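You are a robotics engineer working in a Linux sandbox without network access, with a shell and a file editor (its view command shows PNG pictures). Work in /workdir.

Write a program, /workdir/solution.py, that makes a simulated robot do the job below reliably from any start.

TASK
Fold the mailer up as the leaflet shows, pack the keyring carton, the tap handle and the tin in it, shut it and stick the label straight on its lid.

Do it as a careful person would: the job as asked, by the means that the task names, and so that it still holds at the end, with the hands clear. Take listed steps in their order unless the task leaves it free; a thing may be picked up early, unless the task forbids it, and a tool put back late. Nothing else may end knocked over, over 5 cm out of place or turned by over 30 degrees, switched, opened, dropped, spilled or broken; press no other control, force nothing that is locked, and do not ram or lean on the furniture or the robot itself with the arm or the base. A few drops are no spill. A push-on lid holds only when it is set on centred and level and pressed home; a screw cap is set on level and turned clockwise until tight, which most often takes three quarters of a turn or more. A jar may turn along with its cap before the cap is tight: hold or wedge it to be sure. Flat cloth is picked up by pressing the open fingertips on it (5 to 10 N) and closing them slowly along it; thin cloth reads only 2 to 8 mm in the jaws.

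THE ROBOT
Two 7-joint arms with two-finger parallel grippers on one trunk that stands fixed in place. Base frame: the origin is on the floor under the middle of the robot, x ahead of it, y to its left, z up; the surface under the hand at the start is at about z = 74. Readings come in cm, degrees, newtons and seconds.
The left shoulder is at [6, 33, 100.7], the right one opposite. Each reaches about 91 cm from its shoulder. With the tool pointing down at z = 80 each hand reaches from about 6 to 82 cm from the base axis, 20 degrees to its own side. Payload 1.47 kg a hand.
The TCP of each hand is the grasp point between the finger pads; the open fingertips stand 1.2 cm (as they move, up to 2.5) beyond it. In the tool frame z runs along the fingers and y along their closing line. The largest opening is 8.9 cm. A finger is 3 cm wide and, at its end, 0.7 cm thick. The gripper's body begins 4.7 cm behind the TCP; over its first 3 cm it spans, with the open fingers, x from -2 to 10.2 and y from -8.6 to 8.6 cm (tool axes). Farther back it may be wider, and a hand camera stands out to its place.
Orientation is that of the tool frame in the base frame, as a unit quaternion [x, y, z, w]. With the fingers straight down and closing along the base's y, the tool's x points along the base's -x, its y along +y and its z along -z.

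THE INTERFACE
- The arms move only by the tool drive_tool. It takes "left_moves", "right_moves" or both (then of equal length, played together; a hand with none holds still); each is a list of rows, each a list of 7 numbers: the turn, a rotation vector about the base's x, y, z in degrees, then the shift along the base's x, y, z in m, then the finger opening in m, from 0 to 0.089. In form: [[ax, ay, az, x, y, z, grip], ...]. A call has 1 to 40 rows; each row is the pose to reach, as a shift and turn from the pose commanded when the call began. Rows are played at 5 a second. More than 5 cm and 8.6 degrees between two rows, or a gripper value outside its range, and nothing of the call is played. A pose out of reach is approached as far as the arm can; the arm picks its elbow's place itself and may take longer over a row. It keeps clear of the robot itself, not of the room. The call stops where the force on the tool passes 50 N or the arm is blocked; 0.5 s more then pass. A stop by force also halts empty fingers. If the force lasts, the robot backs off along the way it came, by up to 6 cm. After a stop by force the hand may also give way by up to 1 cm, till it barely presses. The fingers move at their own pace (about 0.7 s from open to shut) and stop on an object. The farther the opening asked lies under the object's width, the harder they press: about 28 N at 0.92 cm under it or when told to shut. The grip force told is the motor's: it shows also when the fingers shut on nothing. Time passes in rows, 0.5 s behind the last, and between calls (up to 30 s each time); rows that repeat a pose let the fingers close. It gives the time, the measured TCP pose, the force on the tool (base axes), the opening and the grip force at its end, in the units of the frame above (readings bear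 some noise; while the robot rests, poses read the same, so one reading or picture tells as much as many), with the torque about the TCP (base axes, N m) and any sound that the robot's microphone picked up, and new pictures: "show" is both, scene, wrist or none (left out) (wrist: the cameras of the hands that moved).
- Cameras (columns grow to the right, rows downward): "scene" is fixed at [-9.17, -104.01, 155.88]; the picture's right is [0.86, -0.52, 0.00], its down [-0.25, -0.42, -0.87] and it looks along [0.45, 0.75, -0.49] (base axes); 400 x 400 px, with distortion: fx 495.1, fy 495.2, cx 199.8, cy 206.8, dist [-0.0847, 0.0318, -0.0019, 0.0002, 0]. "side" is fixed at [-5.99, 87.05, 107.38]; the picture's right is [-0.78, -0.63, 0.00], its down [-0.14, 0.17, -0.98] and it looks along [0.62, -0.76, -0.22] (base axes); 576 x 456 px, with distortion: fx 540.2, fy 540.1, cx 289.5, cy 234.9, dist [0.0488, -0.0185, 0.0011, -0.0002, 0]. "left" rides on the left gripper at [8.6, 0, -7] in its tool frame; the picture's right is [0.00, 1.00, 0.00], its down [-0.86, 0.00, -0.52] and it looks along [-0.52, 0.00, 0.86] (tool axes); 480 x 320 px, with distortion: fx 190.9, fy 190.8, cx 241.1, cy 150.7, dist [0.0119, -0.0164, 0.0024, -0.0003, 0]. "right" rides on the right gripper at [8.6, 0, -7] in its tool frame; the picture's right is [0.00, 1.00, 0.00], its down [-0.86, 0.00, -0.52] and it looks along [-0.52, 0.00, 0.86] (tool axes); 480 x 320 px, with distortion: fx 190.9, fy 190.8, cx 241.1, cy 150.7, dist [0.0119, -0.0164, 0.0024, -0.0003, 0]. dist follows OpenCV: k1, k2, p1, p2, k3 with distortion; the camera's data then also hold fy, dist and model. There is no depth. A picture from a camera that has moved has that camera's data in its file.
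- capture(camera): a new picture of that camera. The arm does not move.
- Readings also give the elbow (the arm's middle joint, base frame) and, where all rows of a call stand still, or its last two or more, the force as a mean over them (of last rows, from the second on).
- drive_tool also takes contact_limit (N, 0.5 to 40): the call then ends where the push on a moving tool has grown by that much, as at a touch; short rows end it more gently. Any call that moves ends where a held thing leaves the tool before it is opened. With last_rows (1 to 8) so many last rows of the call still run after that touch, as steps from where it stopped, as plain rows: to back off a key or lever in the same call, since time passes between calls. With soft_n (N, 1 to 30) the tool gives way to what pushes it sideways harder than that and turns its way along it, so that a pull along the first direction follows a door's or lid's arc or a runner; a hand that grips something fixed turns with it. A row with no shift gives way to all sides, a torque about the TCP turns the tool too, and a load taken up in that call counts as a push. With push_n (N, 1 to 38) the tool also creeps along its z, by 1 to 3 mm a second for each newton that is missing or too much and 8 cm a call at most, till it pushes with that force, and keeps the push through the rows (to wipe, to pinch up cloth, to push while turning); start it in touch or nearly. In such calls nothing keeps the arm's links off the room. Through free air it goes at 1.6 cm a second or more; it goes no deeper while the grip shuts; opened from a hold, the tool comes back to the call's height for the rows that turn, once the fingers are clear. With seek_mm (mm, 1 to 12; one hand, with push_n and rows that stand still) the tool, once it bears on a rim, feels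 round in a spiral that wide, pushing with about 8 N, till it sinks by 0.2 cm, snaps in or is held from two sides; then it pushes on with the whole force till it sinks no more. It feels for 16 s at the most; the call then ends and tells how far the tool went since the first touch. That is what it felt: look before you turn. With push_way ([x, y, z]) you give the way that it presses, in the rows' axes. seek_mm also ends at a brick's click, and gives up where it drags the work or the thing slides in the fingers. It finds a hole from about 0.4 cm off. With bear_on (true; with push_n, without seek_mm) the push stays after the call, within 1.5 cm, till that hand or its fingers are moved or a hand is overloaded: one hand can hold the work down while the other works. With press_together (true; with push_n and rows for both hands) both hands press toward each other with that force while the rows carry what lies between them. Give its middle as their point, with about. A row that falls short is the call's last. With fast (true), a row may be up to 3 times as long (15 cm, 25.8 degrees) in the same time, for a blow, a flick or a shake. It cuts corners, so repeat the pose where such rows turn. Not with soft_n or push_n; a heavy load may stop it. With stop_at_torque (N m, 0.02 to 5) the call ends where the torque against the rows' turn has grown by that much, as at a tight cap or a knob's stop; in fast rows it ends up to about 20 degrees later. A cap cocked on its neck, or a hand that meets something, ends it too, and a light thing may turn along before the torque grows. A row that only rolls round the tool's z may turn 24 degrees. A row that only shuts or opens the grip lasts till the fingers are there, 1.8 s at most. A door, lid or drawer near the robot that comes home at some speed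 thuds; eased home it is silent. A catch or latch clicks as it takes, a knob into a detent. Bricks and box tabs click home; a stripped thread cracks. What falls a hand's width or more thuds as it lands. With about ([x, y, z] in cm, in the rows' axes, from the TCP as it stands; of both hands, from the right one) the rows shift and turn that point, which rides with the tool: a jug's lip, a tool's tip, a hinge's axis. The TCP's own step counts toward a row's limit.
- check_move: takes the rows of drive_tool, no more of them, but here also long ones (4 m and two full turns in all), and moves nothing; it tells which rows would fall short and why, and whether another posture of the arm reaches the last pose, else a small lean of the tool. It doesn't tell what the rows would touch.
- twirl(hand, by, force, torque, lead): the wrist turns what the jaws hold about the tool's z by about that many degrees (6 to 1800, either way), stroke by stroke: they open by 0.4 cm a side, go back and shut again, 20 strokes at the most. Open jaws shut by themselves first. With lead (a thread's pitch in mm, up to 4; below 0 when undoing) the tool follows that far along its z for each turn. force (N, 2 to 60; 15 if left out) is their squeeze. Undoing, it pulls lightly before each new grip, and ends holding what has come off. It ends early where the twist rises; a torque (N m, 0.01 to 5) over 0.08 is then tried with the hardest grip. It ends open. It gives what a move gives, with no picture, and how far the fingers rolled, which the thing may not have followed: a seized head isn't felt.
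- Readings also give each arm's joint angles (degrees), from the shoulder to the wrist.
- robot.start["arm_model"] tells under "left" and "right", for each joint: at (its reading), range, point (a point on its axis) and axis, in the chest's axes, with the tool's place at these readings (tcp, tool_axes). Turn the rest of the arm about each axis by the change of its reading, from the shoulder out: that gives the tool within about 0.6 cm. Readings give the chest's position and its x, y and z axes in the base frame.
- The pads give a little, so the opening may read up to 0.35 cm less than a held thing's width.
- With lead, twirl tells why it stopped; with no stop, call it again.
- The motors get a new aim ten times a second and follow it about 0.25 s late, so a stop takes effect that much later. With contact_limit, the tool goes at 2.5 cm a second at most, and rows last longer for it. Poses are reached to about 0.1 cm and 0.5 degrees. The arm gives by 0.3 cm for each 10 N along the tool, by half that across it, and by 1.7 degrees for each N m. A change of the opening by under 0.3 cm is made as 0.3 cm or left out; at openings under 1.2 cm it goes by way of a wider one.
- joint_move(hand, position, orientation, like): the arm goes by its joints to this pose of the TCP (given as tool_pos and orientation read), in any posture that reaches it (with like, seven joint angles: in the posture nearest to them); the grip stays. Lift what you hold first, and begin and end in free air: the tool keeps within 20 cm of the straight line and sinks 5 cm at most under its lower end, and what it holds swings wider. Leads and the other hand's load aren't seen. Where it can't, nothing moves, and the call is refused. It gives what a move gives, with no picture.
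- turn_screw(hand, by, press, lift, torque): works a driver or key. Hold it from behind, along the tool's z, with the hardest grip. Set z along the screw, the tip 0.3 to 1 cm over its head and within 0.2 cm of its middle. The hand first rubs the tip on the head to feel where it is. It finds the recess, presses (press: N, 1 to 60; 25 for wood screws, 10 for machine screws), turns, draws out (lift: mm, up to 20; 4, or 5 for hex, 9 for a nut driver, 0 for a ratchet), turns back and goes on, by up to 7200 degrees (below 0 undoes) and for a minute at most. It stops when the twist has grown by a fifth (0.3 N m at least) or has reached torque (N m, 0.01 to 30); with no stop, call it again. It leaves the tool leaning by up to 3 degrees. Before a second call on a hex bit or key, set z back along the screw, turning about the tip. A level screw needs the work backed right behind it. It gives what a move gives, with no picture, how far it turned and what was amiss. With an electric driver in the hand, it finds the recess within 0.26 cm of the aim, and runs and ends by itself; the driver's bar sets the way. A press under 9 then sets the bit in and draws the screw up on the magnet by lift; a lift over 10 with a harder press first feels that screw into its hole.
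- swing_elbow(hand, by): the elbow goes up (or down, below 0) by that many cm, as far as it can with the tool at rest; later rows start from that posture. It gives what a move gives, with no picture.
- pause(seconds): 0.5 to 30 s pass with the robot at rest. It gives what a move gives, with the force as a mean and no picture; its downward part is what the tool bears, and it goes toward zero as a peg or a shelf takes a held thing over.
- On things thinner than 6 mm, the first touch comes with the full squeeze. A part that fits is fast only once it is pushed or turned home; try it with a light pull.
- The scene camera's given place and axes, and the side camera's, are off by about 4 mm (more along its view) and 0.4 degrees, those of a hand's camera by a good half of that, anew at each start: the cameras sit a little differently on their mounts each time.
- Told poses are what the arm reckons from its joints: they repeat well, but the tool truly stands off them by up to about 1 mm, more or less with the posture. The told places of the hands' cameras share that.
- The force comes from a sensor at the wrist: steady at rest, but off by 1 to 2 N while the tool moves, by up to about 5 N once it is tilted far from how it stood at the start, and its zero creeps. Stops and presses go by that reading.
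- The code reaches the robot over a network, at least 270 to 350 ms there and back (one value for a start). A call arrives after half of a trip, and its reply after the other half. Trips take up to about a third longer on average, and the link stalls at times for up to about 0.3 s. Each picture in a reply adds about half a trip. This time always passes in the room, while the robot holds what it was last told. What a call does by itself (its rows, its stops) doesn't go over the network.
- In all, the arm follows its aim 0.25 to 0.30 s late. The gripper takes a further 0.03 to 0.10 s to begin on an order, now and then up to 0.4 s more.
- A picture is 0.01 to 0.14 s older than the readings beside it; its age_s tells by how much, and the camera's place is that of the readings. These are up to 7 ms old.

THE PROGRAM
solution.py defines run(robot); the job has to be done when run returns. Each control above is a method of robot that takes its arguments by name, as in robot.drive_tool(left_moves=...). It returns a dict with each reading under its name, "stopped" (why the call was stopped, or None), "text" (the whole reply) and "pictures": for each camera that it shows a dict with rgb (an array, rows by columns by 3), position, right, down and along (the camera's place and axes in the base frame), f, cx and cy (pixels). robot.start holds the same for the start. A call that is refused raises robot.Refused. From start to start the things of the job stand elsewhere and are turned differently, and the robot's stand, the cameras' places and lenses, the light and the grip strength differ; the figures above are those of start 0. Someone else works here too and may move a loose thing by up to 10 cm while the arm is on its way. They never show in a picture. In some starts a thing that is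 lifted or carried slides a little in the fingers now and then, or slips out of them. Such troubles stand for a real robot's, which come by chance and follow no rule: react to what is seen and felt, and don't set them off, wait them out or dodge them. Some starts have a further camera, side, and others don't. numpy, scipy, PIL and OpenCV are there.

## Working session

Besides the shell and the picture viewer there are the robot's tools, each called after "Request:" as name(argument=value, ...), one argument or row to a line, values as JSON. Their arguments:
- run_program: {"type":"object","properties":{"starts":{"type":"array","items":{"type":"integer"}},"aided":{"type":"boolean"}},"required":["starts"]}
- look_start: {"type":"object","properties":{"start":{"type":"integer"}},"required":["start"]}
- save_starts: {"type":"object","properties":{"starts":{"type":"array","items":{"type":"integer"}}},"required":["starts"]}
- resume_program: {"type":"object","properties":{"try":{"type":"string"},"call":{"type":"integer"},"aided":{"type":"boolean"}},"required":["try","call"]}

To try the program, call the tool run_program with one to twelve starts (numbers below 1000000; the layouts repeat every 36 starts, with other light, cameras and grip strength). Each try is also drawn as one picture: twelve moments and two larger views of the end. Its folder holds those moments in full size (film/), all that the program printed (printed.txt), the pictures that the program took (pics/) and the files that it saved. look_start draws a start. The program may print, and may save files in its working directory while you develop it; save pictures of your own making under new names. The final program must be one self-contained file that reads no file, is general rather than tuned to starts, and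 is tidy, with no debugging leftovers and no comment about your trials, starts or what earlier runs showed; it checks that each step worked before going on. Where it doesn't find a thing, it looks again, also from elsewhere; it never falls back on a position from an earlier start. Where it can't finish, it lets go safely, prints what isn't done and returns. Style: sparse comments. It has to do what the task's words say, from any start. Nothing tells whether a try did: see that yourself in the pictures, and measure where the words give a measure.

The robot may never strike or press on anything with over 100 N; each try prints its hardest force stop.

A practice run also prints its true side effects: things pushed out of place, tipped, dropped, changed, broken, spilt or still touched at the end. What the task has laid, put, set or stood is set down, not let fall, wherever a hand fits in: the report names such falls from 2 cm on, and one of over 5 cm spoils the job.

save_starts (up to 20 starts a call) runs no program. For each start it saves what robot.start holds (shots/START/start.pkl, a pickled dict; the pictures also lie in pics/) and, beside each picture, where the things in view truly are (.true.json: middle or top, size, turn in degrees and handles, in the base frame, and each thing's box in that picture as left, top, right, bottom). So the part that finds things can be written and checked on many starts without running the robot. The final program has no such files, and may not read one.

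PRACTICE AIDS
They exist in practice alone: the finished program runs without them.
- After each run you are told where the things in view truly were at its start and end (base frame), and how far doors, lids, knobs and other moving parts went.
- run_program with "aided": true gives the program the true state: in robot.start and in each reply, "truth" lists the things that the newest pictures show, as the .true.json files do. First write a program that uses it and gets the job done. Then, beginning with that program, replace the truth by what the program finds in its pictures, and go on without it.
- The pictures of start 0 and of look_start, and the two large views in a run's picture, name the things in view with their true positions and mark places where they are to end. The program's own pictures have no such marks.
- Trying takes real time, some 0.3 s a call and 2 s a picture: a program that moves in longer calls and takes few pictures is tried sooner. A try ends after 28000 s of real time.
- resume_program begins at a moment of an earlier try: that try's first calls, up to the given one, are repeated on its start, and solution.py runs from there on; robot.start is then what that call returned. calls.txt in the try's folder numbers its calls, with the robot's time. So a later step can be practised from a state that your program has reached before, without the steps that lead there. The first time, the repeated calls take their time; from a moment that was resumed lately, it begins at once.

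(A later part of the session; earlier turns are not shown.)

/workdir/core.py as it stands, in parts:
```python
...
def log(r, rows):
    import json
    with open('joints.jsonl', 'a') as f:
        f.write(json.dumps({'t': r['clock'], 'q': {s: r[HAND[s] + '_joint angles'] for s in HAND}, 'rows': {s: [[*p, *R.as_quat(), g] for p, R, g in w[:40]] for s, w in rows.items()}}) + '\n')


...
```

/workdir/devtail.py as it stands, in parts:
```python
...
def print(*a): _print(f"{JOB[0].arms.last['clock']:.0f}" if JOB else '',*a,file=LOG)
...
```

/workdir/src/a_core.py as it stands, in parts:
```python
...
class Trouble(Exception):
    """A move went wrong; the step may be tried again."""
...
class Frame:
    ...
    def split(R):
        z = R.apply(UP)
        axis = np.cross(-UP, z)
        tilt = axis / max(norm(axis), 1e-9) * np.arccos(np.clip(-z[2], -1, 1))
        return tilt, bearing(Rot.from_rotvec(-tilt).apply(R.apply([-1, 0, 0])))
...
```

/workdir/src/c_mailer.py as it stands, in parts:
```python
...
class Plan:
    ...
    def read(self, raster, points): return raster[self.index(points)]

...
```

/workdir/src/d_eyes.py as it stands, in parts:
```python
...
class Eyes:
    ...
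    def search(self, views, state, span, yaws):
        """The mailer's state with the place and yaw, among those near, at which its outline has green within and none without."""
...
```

Request:
run_program(
  starts=[9,14,17,21,45,50,53,57],
  aided=true,
)

```text
start 9: the program ran to its end; ended at 552 s after 255 calls; force stops 0; side effects: none; picture: runs/077_start9/film.png
truly, at the start (base frame, cm): mailer middle [68.9, 0.5, 74.1], turned 110.0 degrees; keyring carton middle [74.9, 39.1, 74.8], turned -81.0 degrees; mailer inside top [68.5, 0.4, 74.3], turned 110.0 degrees; tap handle middle [55.7, 21.9, 74.9], turned 49.0 degrees; tin middle [55.7, 34.2, 74.9], turned 52.0 degrees; label middle [60.6, -31.8, 81.6], turned -76.0 degrees; mailer tuck flap middle [45.4, -7.9, 74.1], turned to -0.0 degrees (shut 90.0, open 0.0); mailer lid middle [52.9, -5.2, 74.1], turned to -0.0 degrees (shut 90.0, open 0.0); mailer left lid wing middle [56.6, -15.2, 74.1], turned to 0.0 degrees (shut 90.0, open 0.0); mailer back wall middle [60.8, -2.4, 74.1], turned to -0.0 degrees (shut 90.0, open 0.0); mailer right inner wall middle [62.1, 19.5, 74.1], turned to -0.0 degrees (shut 90.0, open 0.0); mailer right lid wing middle [49.4, 4.9, 74.1], turned to 0.0 degrees (shut 90.0, open 0.0); mailer left back ear middle [64.8, -12.9, 74.1], turned to 0.0 degrees (shut 90.0, open 0.0); mailer right wall top middle [63.3, 16.0, 74.1], turned to -0.0 degrees (shut 90.0, open 0.0); mailer right back ear middle [57.2, 8.3, 74.1], turned to 0.0 degrees (shut 90.0, open 0.0); mailer right outer wall middle [64.6, 12.5, 74.1], turned to -0.0 degrees (shut 90.0, open 0.0)
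truly, at the end (base frame, cm): mailer middle [50.1, 11.8, 74.2], turned -85.0 degrees; keyring carton middle [66.3, 43.2, 74.8], turned -82.0 degrees; mailer inside top [50.5, 11.9, 74.3], turned -85.0 degrees; tap handle middle [63.5, 53.8, 74.9], turned 49.0 degrees; tin middle [51.5, 50.8, 74.9], turned 52.0 degrees; label middle [60.6, -31.8, 81.6], turned -76.0 degrees; label feeder middle [66.5, -30.2, 77.7], turned -76.0 degrees; mailer left outer wall middle [49.1, 24.6, 74.2], turned to -0.0 degrees (shut 90.0, open 0.0); mailer left wall top middle [48.8, 28.3, 74.2], turned to 0.1 degrees (shut 90.0, open 0.0); mailer left back ear middle [57.6, 23.7, 74.2], turned to 0.4 degrees (shut 90.0, open 0.0); mailer left inner wall middle [48.5, 31.9, 74.2], turned to 0.1 degrees (shut 90.0, open 0.0); mailer left front ear middle [40.9, 22.4, 74.2], turned to 0.3 degrees (shut 90.0, open 0.0); mailer left lid wing middle [66.1, 23.8, 74.2], turned to 0.3 degrees (shut 90.0, open 0.0); mailer back wall middle [58.7, 12.5, 74.2], turned to 0.0 degrees (shut 90.0, open 0.0); mailer right inner wall middle [51.7, -8.2, 74.2], turned to -0.0 degrees (shut 90.0, open 0.0); mailer front wall middle [41.6, 11.2, 74.2], turned to 0.1 degrees (shut 90.0, open 0.0)
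truly, parts that move: mailer tuck flap turns from 90 (shut) to 0 (open) degrees: -0 at the start, -0 to 0.2 on the way, 0.2 at the end; mailer lid turns from 90 (shut) to 0 (open) degrees: -0 at the start, -0 to 0.1 on the way, -0 at the end; mailer left lid wing turns from 90 (shut) to 0 (open) degrees: 0 at the start, 0 to 0.3 on the way, 0.3 at the end; mailer back wall turns from 90 (shut) to 0 (open) degrees: -0 at the start, -0.1 to -0 on the way, 0 at the end; mailer right inner wall turns from 90 (shut) to 0 (open) degrees: -0 at the start, -0 to -0 on the way, -0 at the end; mailer right lid wing turns from 90 (shut) to 0 (open) degrees: 0 at the start, 0 to 0.6 on the way, 0.5 at the end; mailer left back ear turns from 90 (shut) to 0 (open) degrees: 0 at the start, 0 to 0.4 on the way, 0.4 at the end; mailer right wall top turns from 90 (shut) to 0 (open) degrees: -0 at the start, -0 to 1 on the way, 0.5 at the end
552 done

start 14: the program ran to its end; ended at 427 s after 200 calls; force stops 0; side effects: none; picture: runs/077_start14/film.png
truly, at the start (base frame, cm): mailer middle [60.3, -15.7, 74.1], turned 41.0 degrees; keyring carton middle [77.4, 22.9, 74.8], turned 8.0 degrees; mailer inside top [60.0, -15.4, 74.3], turned 41.0 degrees; tap handle middle [72.6, 10.0, 74.9], turned -169.0 degrees; tin middle [57.0, 21.7, 74.9], turned -34.0 degrees; label middle [56.0, -44.5, 81.6], turned -90.0 degrees; mailer tuck flap middle [44.1, 3.3, 74.1], turned to -0.0 degrees (shut 90.0, open 0.0); mailer right lid wing middle [57.4, 4.1, 74.1], turned to 0.0 degrees (shut 90.0, open 0.0); mailer lid middle [49.3, -2.8, 74.1], turned to -0.0 degrees (shut 90.0, open 0.0); mailer left back ear middle [46.3, -16.6, 74.1], turned to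 0.0 degrees (shut 90.0, open 0.0); mailer left wall top middle [47.8, -26.4, 74.1], turned to -0.0 degrees (shut 90.0, open 0.0); mailer left inner wall middle [45.0, -28.8, 74.1], turned to -0.0 degrees (shut 90.0, open 0.0); mailer left outer wall middle [50.6, -24.0, 74.1], turned to -0.0 degrees (shut 90.0, open 0.0); mailer left lid wing middle [41.2, -9.8, 74.1], turned to 0.0 degrees (shut 90.0, open 0.0); mailer right back ear middle [63.4, -2.0, 74.1], turned to 0.0 degrees (shut 90.0, open 0.0); mailer back wall middle [54.7, -9.2, 74.1], turned to -0.0 degrees (shut 90.0, open 0.0)
truly, at the end (base frame, cm): mailer middle [45.3, -3.8, 74.1], turned -83.0 degrees; keyring carton middle [67.3, 35.7, 74.8], turned 7.0 degrees; mailer inside top [45.7, -3.7, 74.3], turned -83.0 degrees; tap handle middle [66.7, 24.1, 74.9], turned -167.0 degrees; tin middle [56.2, 30.2, 74.9], turned -34.0 degrees; label middle [56.0, -44.5, 81.6], turned -90.0 degrees; mailer right inner wall middle [47.6, -23.8, 74.2], turned to 0.1 degrees (shut 90.0, open 0.0); mailer right wall top middle [47.2, -20.1, 74.2], turned to 0.1 degrees (shut 90.0, open 0.0); mailer right outer wall middle [46.7, -16.4, 74.2], turned to 0.0 degrees (shut 90.0, open 0.0); mailer right back ear middle [54.9, -14.0, 74.2], turned to 0.4 degrees (shut 90.0, open 0.0); mailer left inner wall middle [43.0, 16.2, 74.2], turned to 0.0 degrees (shut 90.0, open 0.0); label feeder middle [62.1, -44.5, 77.7], turned -90.0 degrees; mailer left wall top middle [43.4, 12.6, 74.2], turned to 0.1 degrees (shut 90.0, open 0.0); mailer right front ear middle [38.2, -15.9, 74.2], turned to 0.2 degrees (shut 90.0, open 0.0); mailer right lid wing middle [63.3, -12.4, 74.2], turned to 0.5 degrees (shut 90.0, open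 0.0); mailer left back ear middle [52.3, 8.4, 74.2], turned to 0.0 degrees (shut 90.0, open 0.0)
truly, parts that move: mailer tuck flap turns from 90 (shut) to 0 (open) degrees: -0 at the start, -0 to 0.4 on the way, 0.3 at the end; mailer right lid wing turns from 90 (shut) to 0 (open) degrees: 0 at the start, 0 to 0.6 on the way, 0.5 at the end; mailer lid turns from 90 (shut) to 0 (open) degrees: -0 at the start, -0 to 0.1 on the way, -0 at the end; mailer left back ear turns from 90 (shut) to 0 (open) degrees: 0 at the start, 0 to 0.5 on the way, 0 at the end; mailer left wall top turns from 90 (shut) to 0 (open) degrees: -0 at the start, -0 to 0.1 on the way, 0.1 at the end; mailer left inner wall turns from 90 (shut) to 0 (open) degrees: -0 at the start, -0 to -0 on the way, 0 at the end; mailer left outer wall turns from 90 (shut) to 0 (open) degrees: -0 at the start, -0 to 0.1 on the way, 0 at the end; mailer left lid wing turns from 90 (shut) to 0 (open) degrees: 0 at the start, 0 to 0.4 on the way, 0.4 at the end
427 done

start 17: the program ran to its end; ended at 517 s after 238 calls; force stops 0; side effects: none; picture: runs/077_start17/film.png
truly, at the start (base frame, cm): mailer middle [59.8, 11.6, 74.1], turned 130.0 degrees; keyring carton middle [70.0, 35.8, 74.8], turned 107.0 degrees; mailer inside top [59.5, 11.3, 74.3], turned 130.0 degrees; tap handle middle [48.7, 38.3, 74.9], turned -14.0 degrees; tin middle [60.8, 41.9, 74.9], turned -84.0 degrees; label middle [45.9, -25.0, 81.6], turned -58.0 degrees; mailer lid middle [46.9, 0.6, 74.1], turned to -0.0 degrees (shut 90.0, open 0.0); mailer tuck flap middle [40.8, -4.6, 74.1], turned to -0.0 degrees (shut 90.0, open 0.0); mailer left lid wing middle [53.9, -7.5, 74.1], turned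 to 0.0 degrees (shut 90.0, open 0.0); mailer back wall middle [53.2, 6.0, 74.1], turned to -0.0 degrees (shut 90.0, open 0.0); mailer right lid wing middle [40.0, 8.7, 74.1], turned to 0.0 degrees (shut 90.0, open 0.0); mailer left back ear middle [60.7, -2.5, 74.1], turned to 0.0 degrees (shut 90.0, open 0.0); mailer right back ear middle [46.1, 14.7, 74.1], turned to 0.0 degrees (shut 90.0, open 0.0); label feeder middle [51.0, -21.8, 77.7], turned -58.0 degrees; mailer left outer wall middle [68.0, 1.9, 74.1], turned to -0.0 degrees (shut 90.0, open 0.0); mailer right outer wall middle [51.5, 21.3, 74.1], turned to -0.0 degrees (shut 90.0, open 0.0)
truly, at the end (base frame, cm): mailer middle [45.1, 22.5, 74.2], turned -95.0 degrees; keyring carton middle [66.8, 49.3, 74.8], turned 106.0 degrees; mailer inside top [45.5, 22.5, 74.3], turned -95.0 degrees; tap handle middle [46.1, 56.9, 74.9], turned -15.0 degrees; tin middle [59.4, 58.2, 74.9], turned -84.0 degrees; label middle [45.9, -25.0, 81.6], turned -58.0 degrees; label feeder middle [51.0, -21.8, 77.7], turned -58.0 degrees; mailer back wall middle [53.6, 21.8, 74.2], turned to 0.0 degrees (shut 90.0, open 0.0); mailer left back ear middle [54.5, 33.0, 74.2], turned to 0.9 degrees (shut 90.0, open 0.0); mailer left outer wall middle [46.2, 35.2, 74.2], turned to -0.0 degrees (shut 90.0, open 0.0); mailer lid middle [62.0, 21.0, 74.2], turned to -0.0 degrees (shut 90.0, open 0.0); mailer left lid wing middle [62.9, 31.7, 74.2], turned to 0.6 degrees (shut 90.0, open 0.0); mailer left wall top middle [46.6, 38.9, 74.2], turned to 0.1 degrees (shut 90.0, open 0.0); mailer right back ear middle [52.5, 10.6, 74.2], turned to 0.1 degrees (shut 90.0, open 0.0); mailer front wall middle [36.6, 23.3, 74.2], turned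 to 0.1 degrees (shut 90.0, open 0.0); mailer left front ear middle [37.7, 34.5, 74.2], turned to 0.2 degrees (shut 90.0, open 0.0)
truly, parts that move: mailer lid turns from 90 (shut) to 0 (open) degrees: -0 at the start, -0 to 0.1 on the way, -0 at the end; mailer tuck flap turns from 90 (shut) to 0 (open) degrees: -0 at the start, -0 to 0.4 on the way, 0.4 at the end; mailer left lid wing turns from 90 (shut) to 0 (open) degrees: 0 at the start, 0 to 0.7 on the way, 0.6 at the end; mailer back wall turns from 90 (shut) to 0 (open) degrees: -0 at the start, -0.1 to -0 on the way, 0 at the end; mailer right lid wing turns from 90 (shut) to 0 (open) degrees: 0 at the start, 0 to 0.6 on the way, 0.6 at the end; mailer left back ear turns from 90 (shut) to 0 (open) degrees: 0 at the start, 0 to 0.9 on the way, 0.9 at the end; mailer right back ear turns from 90 (shut) to 0 (open) degrees: 0 at the start, 0 to 0.9 on the way, 0.1 at the end; mailer left outer wall turns from 90 (shut) to 0 (open) degrees: -0 at the start, -0 to 0.1 on the way, -0 at the end
517 done

start 21: the program ran to its end; ended at 277 s after 130 calls; force stops 1, the hardest at 50 N; side effects: none; picture: runs/077_start21/film.png
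truly, at the start (base frame, cm): mailer middle [61.1, 2.2, 74.1], turned -165.0 degrees; keyring carton middle [76.7, 32.1, 74.8], turned 83.0 degrees; mailer inside top [61.2, 1.8, 74.3], turned -165.0 degrees; tap handle middle [56.7, 27.3, 74.9], turned -171.0 degrees; tin middle [53.8, 19.8, 74.9], turned -113.0 degrees; label middle [48.3, -34.8, 81.6], turned -71.0 degrees; mailer right front ear middle [48.1, 7.3, 74.1], turned to -0.0 degrees (shut 90.0, open 0.0); mailer right back ear middle [52.5, -8.9, 74.1], turned to 0.0 degrees (shut 90.0, open 0.0); mailer right inner wall middle [41.7, -3.1, 74.1], turned to -0.0 degrees (shut 90.0, open 0.0); mailer front wall middle [58.9, 10.4, 74.1], turned to 0.0 degrees (shut 90.0, open 0.0); mailer right lid wing middle [55.2, -16.9, 74.1], turned to 0.0 degrees (shut 90.0, open 0.0); mailer right wall top middle [45.2, -2.1, 74.1], turned to -0.0 degrees (shut 90.0, open 0.0); mailer right outer wall middle [48.8, -1.2, 74.1], turned to -0.0 degrees (shut 90.0, open 0.0); label feeder middle [54.1, -32.8, 77.7], turned -71.0 degrees; mailer back wall middle [63.4, -6.1, 74.1], turned to -0.0 degrees (shut 90.0, open 0.0); mailer lid middle [65.5, -14.2, 74.1], turned to -0.0 degrees (shut 90.0, open 0.0)
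truly, at the end (base frame, cm): mailer middle [47.8, 13.2, 74.2], turned -89.0 degrees; keyring carton middle [64.9, 47.6, 74.8], turned 74.0 degrees; mailer inside top [48.2, 13.2, 74.3], turned -89.0 degrees; tap handle middle [52.4, 47.7, 74.9], turned -172.0 degrees; tin middle [67.5, 37.1, 74.9], turned -112.0 degrees; label middle [48.3, -34.8, 81.6], turned -71.0 degrees; label feeder middle [54.1, -32.8, 77.7], turned -71.0 degrees; mailer left back ear middle [56.0, 24.5, 74.2], turned to 0.4 degrees (shut 90.0, open 0.0); mailer left outer wall middle [47.6, 25.9, 74.2], turned to -0.0 degrees (shut 90.0, open 0.0); mailer left wall top middle [47.6, 29.6, 74.2], turned to 0.4 degrees (shut 90.0, open 0.0); mailer left inner wall middle [47.5, 33.3, 74.2], turned to 0.1 degrees (shut 90.0, open 0.0); mailer left lid wing middle [64.5, 24.1, 74.2], turned to 0.3 degrees (shut 90.0, open 0.0); mailer left front ear middle [39.2, 24.3, 74.2], turned to 0.3 degrees (shut 90.0, open 0.0); mailer back wall middle [56.4, 13.3, 74.2], turned to 0.0 degrees (shut 90.0, open 0.0); mailer lid middle [64.7, 13.4, 74.2], turned to -0.0 degrees (shut 90.0, open 0.0); mailer front wall middle [39.3, 13.0, 74.2], turned to 0.1 degrees (shut 90.0, open 0.0)
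truly, parts that move: mailer right front ear turns from 90 (shut) to 0 (open) degrees: -0 at the start, -0 to 1 on the way, 1 at the end; mailer right back ear turns from 90 (shut) to 0 (open) degrees: 0 at the start, 0 to 0.5 on the way, 0.4 at the end; mailer right inner wall turns from 90 (shut) to 0 (open) degrees: -0 at the start, -0 to -0 on the way, 0 at the end; mailer front wall turns from 90 (shut) to 0 (open) degrees: 0 at the start, 0 to 0.1 on the way, 0.1 at the end; mailer right lid wing turns from 90 (shut) to 0 (open) degrees: 0 at the start, 0 to 0.4 on the way, 0.4 at the end; mailer right wall top turns from 90 (shut) to 0 (open) degrees: -0 at the start, -0.1 to -0 on the way, 0 at the end; mailer right outer wall turns from 90 (shut) to 0 (open) degrees: -0 at the start, -0 to 0.3 on the way, 0 at the end; mailer back wall turns from 90 (shut) to 0 (open) degrees: -0 at the start, -0 to -0 on the way, 0 at the end
277 done

start 45: the program ran to its end; ended at 76 s after 55 calls; force stops 0; side effects: none; picture: runs/077_start45/film.png
truly, at the start (base frame, cm): mailer middle [68.9, 0.5, 74.1], turned 110.0 degrees; keyring carton middle [74.9, 39.1, 74.8], turned -81.0 degrees; mailer inside top [68.5, 0.4, 74.3], turned 110.0 degrees; tap handle middle [55.7, 21.9, 74.9], turned 49.0 degrees; tin middle [55.7, 34.2, 74.9], turned 52.0 degrees; label middle [60.6, -31.8, 81.6], turned -76.0 degrees; mailer tuck flap middle [45.4, -7.9, 74.1], turned to -0.0 degrees (shut 90.0, open 0.0); mailer lid middle [52.9, -5.2, 74.1], turned to -0.0 degrees (shut 90.0, open 0.0); mailer right lid wing middle [49.4, 4.9, 74.1], turned to 0.0 degrees (shut 90.0, open 0.0); mailer left lid wing middle [56.6, -15.2, 74.1], turned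 to 0.0 degrees (shut 90.0, open 0.0); mailer back wall middle [60.8, -2.4, 74.1], turned to -0.0 degrees (shut 90.0, open 0.0); mailer right back ear middle [57.2, 8.3, 74.1], turned to 0.0 degrees (shut 90.0, open 0.0); mailer left back ear middle [64.8, -12.9, 74.1], turned to 0.0 degrees (shut 90.0, open 0.0); label feeder middle [66.5, -30.2, 77.7], turned -76.0 degrees; mailer right outer wall middle [64.6, 12.5, 74.1], turned to -0.0 degrees (shut 90.0, open 0.0); mailer right inner wall middle [62.1, 19.5, 74.1], turned to -0.0 degrees (shut 90.0, open 0.0)
truly, at the end (base frame, cm): mailer middle [68.9, 0.5, 74.1], turned 110.0 degrees; keyring carton middle [74.9, 39.1, 74.8], turned -81.0 degrees; mailer inside top [68.5, 0.4, 74.3], turned 110.0 degrees; tap handle middle [55.7, 21.9, 74.9], turned 49.0 degrees; tin middle [55.7, 34.2, 74.9], turned 52.0 degrees; label middle [60.6, -31.8, 81.6], turned -76.0 degrees; mailer right wall top middle [63.3, 16.0, 74.1], turned to -0.0 degrees (shut 90.0, open 0.0); mailer right outer wall middle [64.6, 12.5, 74.1], turned to -0.0 degrees (shut 90.0, open 0.0); mailer right inner wall middle [62.1, 19.5, 74.1], turned to -0.0 degrees (shut 90.0, open 0.0); mailer right back ear middle [57.2, 8.3, 74.1], turned to 0.0 degrees (shut 90.0, open 0.0); mailer right front ear middle [73.0, 14.0, 74.1], turned to -0.0 degrees (shut 90.0, open 0.0); mailer right lid wing middle [49.4, 4.9, 74.1], turned to 0.0 degrees (shut 90.0, open 0.0); mailer back wall middle [60.8, -2.4, 74.1], turned to -0.0 degrees (shut 90.0, open 0.0); mailer front wall middle [76.9, 3.4, 74.1], turned to 0.0 degrees (shut 90.0, open 0.0); mailer lid middle [52.9, -5.2, 74.1], turned to -0.0 degrees (shut 90.0, open 0.0); label feeder middle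 [66.5, -30.2, 77.7], turned -76.0 degrees
truly, parts that move: mailer tuck flap turns from 90 (shut) to 0 (open) degrees: -0 at the start, -0 to -0 on the way, -0 at the end; mailer lid turns from 90 (shut) to 0 (open) degrees: -0 at the start, -0 to -0 on the way, -0 at the end; mailer right lid wing turns from 90 (shut) to 0 (open) degrees: 0 at the start, 0 to 0 on the way, 0 at the end; mailer left lid wing turns from 90 (shut) to 0 (open) degrees: 0 at the start, 0 to 0 on the way, 0 at the end; mailer back wall turns from 90 (shut) to 0 (open) degrees: -0 at the start, -0 to -0 on the way, -0 at the end; mailer right back ear turns from 90 (shut) to 0 (open) degrees: 0 at the start, 0 to 0 on the way, 0 at the end; mailer left back ear turns from 90 (shut) to 0 (open) degrees: 0 at the start, 0 to 0 on the way, 0 at the end; mailer right outer wall turns from 90 (shut) to 0 (open) degrees: -0 at the start, -0 to -0 on the way, -0 at the end
<run_path>.Unfinished: the tap handle wasn't found

start 50: the program ran to its end; ended at 499 s after 233 calls; force stops 0; side effects: none; picture: runs/077_start50/film.png
truly, at the start (base frame, cm): mailer middle [60.3, -15.7, 74.1], turned 41.0 degrees; keyring carton middle [77.4, 22.9, 74.8], turned 8.0 degrees; mailer inside top [60.0, -15.4, 74.3], turned 41.0 degrees; tap handle middle [72.6, 10.0, 74.9], turned -169.0 degrees; tin middle [57.0, 21.7, 74.9], turned -34.0 degrees; label middle [56.0, -44.5, 81.6], turned -90.0 degrees; mailer left wall top middle [47.8, -26.4, 74.1], turned to -0.0 degrees (shut 90.0, open 0.0); mailer left outer wall middle [50.6, -24.0, 74.1], turned to -0.0 degrees (shut 90.0, open 0.0); mailer left inner wall middle [45.0, -28.8, 74.1], turned to -0.0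 degrees (shut 90.0, open 0.0); mailer left front ear middle [57.2, -29.4, 74.1], turned to -0.0 degrees (shut 90.0, open 0.0); mailer left back ear middle [46.3, -16.6, 74.1], turned to 0.0 degrees (shut 90.0, open 0.0); label feeder middle [62.1, -44.5, 77.7], turned -90.0 degrees; mailer front wall middle [65.9, -22.1, 74.1], turned to 0.0 degrees (shut 90.0, open 0.0); mailer back wall middle [54.7, -9.2, 74.1], turned to -0.0 degrees (shut 90.0, open 0.0); mailer left lid wing middle [41.2, -9.8, 74.1], turned to 0.0 degrees (shut 90.0, open 0.0); mailer lid middle [49.3, -2.8, 74.1], turned to -0.0 degrees (shut 90.0, open 0.0)
truly, at the end (base frame, cm): mailer middle [44.4, -5.2, 74.1], turned -88.0 degrees; keyring carton middle [67.6, 37.0, 74.8], turned 7.0 degrees; mailer inside top [44.8, -5.1, 74.3], turned -88.0 degrees; tap handle middle [67.0, 28.3, 74.9], turned -170.0 degrees; tin middle [57.0, 21.7, 74.9], turned -34.0 degrees; label middle [56.0, -44.5, 81.6], turned -90.0 degrees; mailer right inner wall middle [45.1, -25.3, 74.2], turned to 0.0 degrees (shut 90.0, open 0.0); mailer right wall top middle [45.0, -21.6, 74.2], turned to 0.0 degrees (shut 90.0, open 0.0); mailer right back ear middle [53.2, -16.1, 74.2], turned to 0.6 degrees (shut 90.0, open 0.0); mailer right outer wall middle [44.9, -17.9, 74.2], turned to 0.0 degrees (shut 90.0, open 0.0); mailer left inner wall middle [43.8, 15.0, 74.2], turned to 0.0 degrees (shut 90.0, open 0.0); label feeder middle [62.1, -44.5, 77.7], turned -90.0 degrees; mailer right lid wing middle [61.7, -15.3, 74.2], turned to 0.4 degrees (shut 90.0, open 0.0); mailer left wall top middle [43.9, 11.3, 74.2], turned to 0.2 degrees (shut 90.0, open 0.0); mailer right front ear middle [36.4, -16.7, 74.2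], turned to 0.2 degrees (shut 90.0, open 0.0); mailer left back ear middle [52.5, 6.4, 74.2], turned to 0.1 degrees (shut 90.0, open 0.0)
truly, parts that move: mailer left wall top turns from 90 (shut) to 0 (open) degrees: -0 at the start, -0 to 0.2 on the way, 0.2 at the end; mailer left outer wall turns from 90 (shut) to 0 (open) degrees: -0 at the start, -0 to 0.1 on the way, -0 at the end; mailer left inner wall turns from 90 (shut) to 0 (open) degrees: -0 at the start, -0 to -0 on the way, 0 at the end; mailer left front ear turns from 90 (shut) to 0 (open) degrees: -0 at the start, -0 to 0.3 on the way, 0.3 at the end; mailer left back ear turns from 90 (shut) to 0 (open) degrees: 0 at the start, 0 to 0.9 on the way, 0.1 at the end; mailer front wall turns from 90 (shut) to 0 (open) degrees: 0 at the start, 0 to 0.2 on the way, 0.1 at the end; mailer back wall turns from 90 (shut) to 0 (open) degrees: -0 at the start, -0.1 to -0 on the way, 0 at the end; mailer left lid wing turns from 90 (shut) to 0 (open) degrees: 0 at the start, 0 to 0.8 on the way, 0.7 at the end
499 done

start 53: the program ran to its end; ended at 444 s after 212 calls; force stops 0; side effects: none; picture: runs/077_start53/film.png
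truly, at the start (base frame, cm): mailer middle [59.8, 11.5, 74.1], turned 130.0 degrees; keyring carton middle [70.0, 35.8, 74.8], turned 107.0 degrees; mailer inside top [59.5, 11.3, 74.3], turned 130.0 degrees; tap handle middle [48.8, 38.3, 74.9], turned -14.0 degrees; tin middle [60.8, 41.9, 74.9], turned -85.0 degrees; label middle [45.9, -25.1, 81.6], turned -58.0 degrees; mailer right inner wall middle [46.7, 26.9, 74.1], turned to -0.0 degrees (shut 90.0, open 0.0); mailer lid middle [46.9, 0.5, 74.1], turned to -0.0 degrees (shut 90.0, open 0.0); mailer right wall top middle [49.1, 24.1, 74.1], turned to -0.0 degrees (shut 90.0, open 0.0); mailer tuck flap middle [40.8, -4.7, 74.1], turned to -0.0 degrees (shut 90.0, open 0.0); mailer left lid wing middle [53.9, -7.6, 74.1], turned to 0.0 degrees (shut 90.0, open 0.0); mailer back wall middle [53.2, 6.0, 74.1], turned to -0.0 degrees (shut 90.0, open 0.0); mailer right outer wall middle [51.5, 21.2, 74.1], turned to -0.0 degrees (shut 90.0, open 0.0); mailer right lid wing middle [40.0, 8.7, 74.1], turned to 0.0 degrees (shut 90.0, open 0.0); mailer left back ear middle [60.7, -2.5, 74.1], turned to 0.0 degrees (shut 90.0, open 0.0); mailer right front ear middle [58.8, 25.6, 74.1], turned to -0.0 degrees (shut 90.0, open 0.0)
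truly, at the end (base frame, cm): mailer middle [45.4, 23.7, 74.2], turned -96.0 degrees; keyring carton middle [68.2, 43.3, 74.8], turned 106.0 degrees; mailer inside top [45.8, 23.7, 74.3], turned -96.0 degrees; tap handle middle [50.4, 55.2, 74.9], turned -18.0 degrees; tin middle [63.7, 53.6, 74.9], turned -84.0 degrees; label middle [45.9, -25.1, 81.6], turned -58.0 degrees; label feeder middle [51.0, -21.8, 77.7], turned -58.0 degrees; mailer back wall middle [54.0, 22.9, 74.2], turned to -0.0 degrees (shut 90.0, open 0.0); mailer left back ear middle [54.9, 34.1, 74.2], turned to 0.9 degrees (shut 90.0, open 0.0); mailer lid middle [62.3, 22.0, 74.1], turned to -0.0 degrees (shut 90.0, open 0.0); mailer left outer wall middle [46.7, 36.4, 74.2], turned to 0.1 degrees (shut 90.0, open 0.0); mailer left lid wing middle [63.3, 32.7, 74.2], turned to 0.6 degrees (shut 90.0, open 0.0); mailer right back ear middle [52.7, 11.7, 74.2], turned to 0.9 degrees (shut 90.0, open 0.0); mailer front wall middle [37.0, 24.6, 74.2], turned to 0.2 degrees (shut 90.0, open 0.0); mailer left wall top middle [47.1, 40.1, 74.2], turned to -0.0 degrees (shut 90.0, open 0.0); mailer right outer wall middle [44.1, 11.1, 74.2], turned to 0.0 degrees (shut 90.0, open 0.0)
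truly, parts that move: mailer right inner wall turns from 90 (shut) to 0 (open) degrees: -0 at the start, -0 to -0 on the way, -0 at the end; mailer lid turns from 90 (shut) to 0 (open) degrees: -0 at the start, -0 to 0.1 on the way, -0 at the end; mailer right wall top turns from 90 (shut) to 0 (open) degrees: -0 at the start, -0.1 to -0 on the way, -0.1 at the end; mailer tuck flap turns from 90 (shut) to 0 (open) degrees: -0 at the start, -0 to 0.4 on the way, 0.3 at the end; mailer left lid wing turns from 90 (shut) to 0 (open) degrees: 0 at the start, 0 to 0.6 on the way, 0.6 at the end; mailer back wall turns from 90 (shut) to 0 (open) degrees: -0 at the start, -0 to -0 on the way, -0 at the end; mailer right outer wall turns from 90 (shut) to 0 (open) degrees: -0 at the start, -0 to 0.2 on the way, 0 at the end; mailer right lid wing turns from 90 (shut) to 0 (open) degrees: 0 at the start, 0 to 0.7 on the way, 0.7 at the end
444 done

start 57: the program ran to its end; ended at 235 s after 108 calls; force stops 0; side effects: none; picture: runs/077_start57/film.png
truly, at the start (base frame, cm): mailer middle [61.1, 2.2, 74.1], turned -165.0 degrees; keyring carton middle [76.7, 32.1, 74.8], turned 83.0 degrees; mailer inside top [61.2, 1.8, 74.3], turned -165.0 degrees; tap handle middle [56.7, 27.3, 74.9], turned -171.0 degrees; tin middle [53.8, 19.8, 74.9], turned -113.0 degrees; label middle [48.3, -34.8, 81.6], turned -71.0 degrees; mailer right back ear middle [52.5, -8.9, 74.1], turned to 0.0 degrees (shut 90.0, open 0.0); mailer right lid wing middle [55.2, -16.9, 74.1], turned to 0.0 degrees (shut 90.0, open 0.0); mailer right inner wall middle [41.7, -3.1, 74.1], turned to -0.0 degrees (shut 90.0, open 0.0); mailer right wall top middle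 [45.2, -2.1, 74.1], turned to -0.0 degrees (shut 90.0, open 0.0); mailer right outer wall middle [48.8, -1.2, 74.1], turned to -0.0 degrees (shut 90.0, open 0.0); label feeder middle [54.1, -32.8, 77.7], turned -71.0 degrees; mailer back wall middle [63.4, -6.1, 74.1], turned to -0.0 degrees (shut 90.0, open 0.0); mailer lid middle [65.5, -14.2, 74.1], turned to -0.0 degrees (shut 90.0, open 0.0); mailer right front ear middle [48.1, 7.3, 74.1], turned to -0.0 degrees (shut 90.0, open 0.0); mailer tuck flap middle [67.6, -21.9, 74.1], turned to -0.0 degrees (shut 90.0, open 0.0)
truly, at the end (base frame, cm): mailer middle [49.0, 14.8, 74.2], turned -90.0 degrees; keyring carton middle [65.2, 47.8, 74.8], turned 75.0 degrees; mailer inside top [49.4, 14.8, 74.3], turned -90.0 degrees; tap handle middle [52.6, 47.7, 74.9], turned -174.0 degrees; tin middle [67.4, 35.9, 74.9], turned -112.0 degrees; label middle [48.3, -34.8, 81.6], turned -71.0 degrees; label feeder middle [54.1, -32.8, 77.7], turned -71.0 degrees; mailer left outer wall middle [49.1, 27.5, 74.2], turned to 0.0 degrees (shut 90.0, open 0.0); mailer left back ear middle [57.5, 25.9, 74.2], turned to 0.3 degrees (shut 90.0, open 0.0); mailer left wall top middle [49.1, 31.2, 74.2], turned to 0.1 degrees (shut 90.0, open 0.0); mailer left inner wall middle [49.2, 34.9, 74.2], turned to 0.0 degrees (shut 90.0, open 0.0); mailer left front ear middle [40.7, 26.1, 74.2], turned to 0.1 degrees (shut 90.0, open 0.0); mailer back wall middle [57.6, 14.7, 74.2], turned to 0.0 degrees (shut 90.0, open 0.0); mailer left lid wing middle [66.0, 25.3, 74.2], turned to 0.6 degrees (shut 90.0, open 0.0); mailer front wall middle [40.5, 14.8, 74.2], turned to 0.1 degrees (shut 90.0, open 0.0); mailer lid middle [65.9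, 14.6, 74.2], turned to -0.0 degrees (shut 90.0, open 0.0)
truly, parts that move: mailer right back ear turns from 90 (shut) to 0 (open) degrees: 0 at the start, 0 to 0.5 on the way, 0.1 at the end; mailer right lid wing turns from 90 (shut) to 0 (open) degrees: 0 at the start, 0 to 0.3 on the way, 0.3 at the end; mailer right inner wall turns from 90 (shut) to 0 (open) degrees: -0 at the start, -0.1 to -0 on the way, -0.1 at the end; mailer right wall top turns from 90 (shut) to 0 (open) degrees: -0 at the start, -0.2 to -0 on the way, -0.1 at the end; mailer right outer wall turns from 90 (shut) to 0 (open) degrees: -0 at the start, -0 to 0.2 on the way, 0.1 at the end; mailer back wall turns from 90 (shut) to 0 (open) degrees: -0 at the start, -0 to -0 on the way, 0 at the end; mailer lid turns from 90 (shut) to 0 (open) degrees: -0 at the start, -0 to -0 on the way, -0 at the end; mailer right front ear turns from 90 (shut) to 0 (open) degrees: -0 at the start, -0 to 0.1 on the way, 0.1 at the end
235 done
```

```bash
cd /workdir && cut -c1-130 runs/077_start45/log.txt | head -40; python3 - <<'E'
import glob,re
for f in sorted(glob.glob('runs/077*/log.txt')):
    t=open(f).read()
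    for part in t.split('STROKE')[1:]:
        L=part.split('\n'); m=re.search(r'MODE (.*)',part); b=re.search(r'BLANK \[(.*?)\]',part); st=re.search(r'(STOP.*|Trouble.*)',part.split('BLANK')[0]); fo=re.search(r'slide L (\S+/\S+)',part)
        a=eval(L[0].split('from')[0]); f0=eval(L[0].split('from')[1]); b=eval(b.group(1)) if b else [0,0,0]
        print(f[9:-8],m and m.group(1).replace('np.float64',''),a,'turned %.0f'%((b[2]-f0[2]+180)%360-180),fo and fo.group(1),st and st.group(1)[:70])
E
```

```text
11 BLANK [69.0, 0.5, 199.6] err [0.1, 0.0, -0.4]
11   label 1.31 @60.1,-31.6,18 off -0.5,0.2,4
11   label 1.05 @60.5,-31.2,12 off -0.1,0.6,-2
11   find_item keyring carton 0.85 @75.0,39.0,99 off 0.0,-0.1,0
11   find_item keyring carton 0.51 @76.5,37.8,27 off 1.6,-1.3,-72
11   find_item tin 0.76 @55.8,34.2,0 off 0.0,0.0,0
11   find_item tin 0.38 @75.3,37.0,0 off 19.6,2.8,0
11   find_item tap handle 0.64 @55.8,22.2,54 off 0.0,0.3,5
11   find_item tap handle 0.23 @65.0,-15.8,180 off 9.2,-37.7,131
17   find_item tap handle 0.42 @55.5,21.5,54 off -0.2,-0.4,5
20   find_item tap handle 0.39 @54.5,20.5,54 off -1.2,-1.4,5
22   find_item tap handle 0.42 @55.4,21.2,54 off -0.4,-0.7,5
24   find_item tap handle 0.42 @55.4,21.2,54 off -0.4,-0.7,5
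26   find_item tap handle 0.13 @76.2,41.4,279 off 20.5,19.5,-130
29   find_item tap handle 0.15 @76.2,41.0,279 off 20.5,19.1,-130
33   find_item tap handle 0.38 @55.8,22.0,54 off 0.0,0.1,5
35   find_item tap handle 0.39 @55.4,22.0,54 off -0.4,0.1,5
38   find_item tap handle 0.25 @56.2,22.5,54 off 0.5,0.6,5
40   find_item tap handle 0.35 @54.5,20.5,54 off -1.2,-1.4,5
42   find_item tap handle 0.35 @55.0,20.8,54 off -0.8,-1.1,5
45   find_item tap handle 0.53 @55.4,21.6,45 off -0.4,-0.3,-4
47   find_item tap handle 0.13 @76.2,41.4,279 off 20.5,19.5,-130
49   find_item tap handle 0.15 @76.2,41.0,279 off 20.5,19.1,-130
53   find_item tap handle 0.77 @55.8,22.0,54 off 0.0,0.1,5
53   fit_item tap handle @55.8,21.8,49 off 0.1,-0.1,-0 0.97
56   find_item tap handle 0.25 @56.3,22.6,54 off 0.6,0.7,5
59   find_item tap handle 0.29 @54.5,20.3,54 off -1.2,-1.6,5
62   find_item tap handle 0.50 @55.4,21.2,54 off -0.4,-0.7,5
64   find_item tap handle 0.26 @55.8,21.6,234 off 0.0,-0.3,-175
66   find_item tap handle 0.13 @73.0,37.0,99 off 17.2,15.1,50
69   find_item tap handle 0.15 @76.2,41.0,270 off 20.5,19.1,-139
73   find_item tap handle 0.43 @56.2,22.4,54 off 0.5,0.5,5
76   find_item tap handle 0.47 @55.0,21.2,45 off -0.8,-0.7,-4
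76 Traceback (most recent call last):
  File "solution.py", line 2040, in run
    if 'resume' in DEV: globals()['robot']=Spy(robot); exec(open('/workdir/'+DEV['resume']).read(),globals())
                                                       ~~~~^^^^^^^^^^^^^^^^^^^^^^^^^^^^^^^^^^^^^^^^^^^^^^^^^^
  File "<string>", line 21, in <module>
  File "solution.py", line 1621, in make_room
    layout = self.survey()
start14 C len [(7.9), (17.8)] [-5.6, 5.4, -69.3] turned -19 1,0,2/-0,0,0 Trouble: stopped in row 19 (right hand): the force on the tool changed
start14 B len [(7.0), (18.0)] [-6.1, 4.9, -68.0] turned -12 0,-1,1/0,0,0 Trouble: stopped in row 13 (right hand): the force on the tool changed
start14 C len [(6.8), (18.2)] [-6.3, 4.6, -68.7] turned -18 1,0,1/0,-0,0 Trouble: stopped in row 16 (right hand): the force on the tool changed
start14 D len [(6.0), (18.6)] [-6.8, 4.0, -68.8] turned -29 0,7,15/-3,-8,16 None
start14 C len [(4.9), (20.4)] [-8.4, 3.7, -71.1] turned -24 1,1,2/-0,-0,2 Trouble: stopped in row 15 (right hand): the force on the tool changed
start14 B len [(3.0), (12.3)] [-5.2, 2.5, -40.1] turned -5 0,0,1/0,-0,1 Trouble: stopped in row 7 (right hand): the force on the tool changed 
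start14 C len [(2.4), (10.7)] [-4.7, 2.1, -33.6] turned -17 0,1,2/1,-0,1 Trouble: stopped in row 13 (right hand): the force on the tool changed
start17 B len [(18.8), (8.9)] [-6.8, 8.2, 61.1] turned 10 0,0,1/1,-0,1 Trouble: stopped in row 17 (left hand): the force on the tool changed 
start17 C len [(15.3), (9.6)] [-3.1, 4.6, 70.6] turned 23 0,0,1/1,0,2 Trouble: stopped in row 17 (left hand): the force on the tool changed 
start17 D len [(18.2), (6.7)] [-6.3, 4.4, 69.2] turned 35 -2,8,15/4,-6,15 None
start17 C len [(14.6), (7.9)] [-3.3, -0.0, 68.6] turned 41 -3,6,16/3,-8,16 None
start17 B len [(10.0), (2.8)] [-3.7, -1.3, 36.1] turned 5 0,0,0/1,-1,2 Trouble: stopped in row 8 (left hand): the force on the tool changed b
start17 C len [(8.2), (2.4)] [-3.1, -1.4, 28.8] turned 8 0,0,1/-0,-1,2 Trouble: stopped in row 8 (left hand): the force on the tool changed b
start17 D len [(5.4), (1.6)] [-2.2, -1.3, 17.5] turned 12 4,5,13/-5,1,16 None
start21 D len [(24.9), (13.4)] [-9.7, 13.3, 68.5] turned 56 4,5,15/5,-2,16 STOP stopped in row 1 (right hand):  at 50 N  [-0.0, -1.0, -1.0] [0.0,
start21 C len [(10.5), (2.2)] [-5.7, 1.8, 26.5] turned 14 0,0,0/-1,-0,1 Trouble: stopped in row 10 (left hand): the force on the tool changed 
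start21 B len [(4.0), (1.3)] [-2.6, 0.5, 7.9] turned 3 -1,0,2/-0,-0,1 Trouble: stopped in row 7 (left hand): the force on the tool changed b
start21 C len [(2.7), (1.5)] [-2.1, 0.3, 3.4] turned 3 4,1,12/5,-2,12 None
start50 B len [(7.3), (17.5)] [-5.5, 4.5, -69.2] turned -10 0,0,0/-0,1,2 Trouble: stopped in row 14 (right hand): the force on the tool changed
start50 C len [(6.9), (17.5)] [-5.7, 4.1, -68.6] turned -12 1,0,1/0,-1,1 Trouble: stopped in row 16 (right hand): the force on the tool changed
start50 D len [(6.6), (18.0)] [-6.1, 3.8, -70.3] turned -19 2,6,14/-4,-6,14 None
start50 C len [(6.3), (17.9)] [-6.2, 3.8, -68.6] turned -19 1,1,2/-0,-0,0 Trouble: stopped in row 16 (right hand): the force on the tool changed
start50 B len [(5.6), (19.0)] [-7.1, 3.4, -70.7] turned -8 1,1,3/0,0,0 Trouble: stopped in row 11 (right hand): the force on the tool changed
start50 C len [(5.1), (19.0)] [-7.3, 3.0, -69.9] turned -22 1,0,1/-0,-1,2 Trouble: stopped in row 18 (right hand): the force on the tool changed
start50 D len [(3.8), (16.2)] [-6.5, 2.3, -56.8] turned -30 -4,6,16/2,-7,15 None
start50 C len [(2.1), (5.2)] [-1.9, 1.8, -16.9] turned -6 0,1,1/-1,0,1 Trouble: stopped in row 8 (right hand): the force on the tool changed 
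start50 B len [(1.2), (2.7)] [-1.1, 1.1, -8.0] turned -3 0,1,1/0,-0,1 Trouble: stopped in row 8 (right hand): the force on the tool changed 
start53 B len [(18.7), (8.9)] [-6.7, 8.2, 61.1] turned 24 0,0,0/0,0,1 Trouble: stopped in row 22 (left hand): the force on the tool changed 
start53 C len [(16.0), (6.1)] [-5.2, 3.0, 63.0] turned 6 1,0,1/0,0,2 Trouble: stopped in row 13 (right hand): the force on the tool changed
start53 D len [(13.2), (10.5)] [-1.5, 4.2, 67.6] turned 42 -5,6,15/7,-5,15 None
start53 C len [(14.4), (7.4)] [-3.6, 1.4, 65.2] turned -1 0,0,1/0,0,0 Trouble: stopped in row 7 (left hand): the force on the tool changed b
start53 B len [(14.5), (8.4)] [-3.2, 3.4, 66.1] turned 6 -1,-1,1/2,-1,3 Trouble: stopped in row 10 (left hand): the force on the tool changed 
start53 C len [(14.4), (8.8)] [-3.0, 3.7, 66.4] turned 10 -1,-1,1/-0,-1,1 Trouble: stopped in row 11 (left hand): the force on the tool changed 
start53 D len [(14.9), (8.8)] [-3.3, 4.3, 66.5] turned 47 2,6,15/1,-7,15 None
start57 C len [(25.8), (14.1)] [-10.0, 14.0, 71.1] turned 34 0,0,0/-0,-1,2 Trouble: stopped in row 23 (left hand): the force on the tool changed 
start57 D len [(20.4), (8.4)] [-9.2, 8.4, 56.0] turned 40 4,3,15/4,-5,15 None
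start9 C len [(17.2), (8.2)] [-5.0, 5.3, 68.7] turned 30 1,0,2/1,-0,2 Trouble: stopped in row 20 (left hand): the force on the tool changed 
start9 B len [(17.6), (6.5)] [-6.1, 4.3, 66.6] turned 24 0,-2,3/2,-0,4 Trouble: stopped in row 20 (left hand): the force on the tool changed 
start9 C len [(18.6), (5.1)] [-7.2, 3.3, 67.4] turned 27 0,0,1/1,-0,1 Trouble: stopped in row 24 (left hand): the force on the tool changed 
start9 D len [(20.5), (3.0)] [-8.9, 1.5, 70.5] turned 27 0,7,15/2,-5,16 None
start9 C len [(22.1), (1.5)] [-10.7, -1.3, 69.7] turned 16 0,0,1/1,-0,2 Trouble: stopped in row 14 (left hand): the force on the tool changed 
start9 B len [(18.3), (1.6)] [-8.8, -1.4, 56.6] turned 9 -1,0,2/1,-0,2 Trouble: stopped in row 10 (left hand): the force on the tool changed 
start9 C len [(14.7), (1.5)] [-7.1, -1.5, 44.2] turned 5 0,1,1/0,-1,2 Trouble: stopped in row 8 (left hand): the force on the tool changed b
start9 D len [(12.7), (1.5)] [-6.3, -1.5, 37.4] turned 24 6,4,12/-1,1,15 None
start9 C len [(1.9), (0.8)] [-1.0, -0.7, 4.4] turned 2 5,3,13/1,4,12 None
```

```bash
cd /workdir && grep -h "Trouble" runs/077*/log.txt | cut -d: -f3- | cut -c1-200 | sort | uniq -c | sort -rn | head; python3 t11.py 077_start45 10 22 >/dev/null 2>&1; cat t11.py t12.py | head -60
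```

```text
     31  the force on the tool changed by as much as was asked; the commanded pose now lies on the row's line, as far along as the tool got
      1  the force on the tool passed its limit at 50 N (the readings are from after the stop); the commanded pose is now the measured one
      1 
from vt import *
run=sys.argv[1]; t0,t1=float(sys.argv[2]),float(sys.argv[3])
D=[d for d in stream(run) if isinstance(d,dict) and t0<=d['clock']<=t1]
ims=[]
for d in D[:12]:
    v=views_of([d])[0]; B=Box(d['state'])
    ims.append(text(zoom(v,B.at([-1,0,13]),size=float(sys.argv[4]) if len(sys.argv)>4 else 14,px=380),f"{d['name']} {d['clock']:.0f} {d['tag']}"))
sheet(ims,4)
from vt import *
ims=[]
for a in sys.argv[1:]:
    run,t,name=a.split(':'); D=[d for d in stream(run) if isinstance(d,dict) and d['name']==name]
    d=min(D,key=lambda d:abs(d['clock']-float(t))); im=d['pic']['rgb']; z=500/im.shape[1]
    ims.append(text(cv2.resize(im,None,fx=z,fy=z,interpolation=cv2.INTER_CUBIC),f"{run} {name} {d['clock']:.0f}"))
sheet(ims,3)
```

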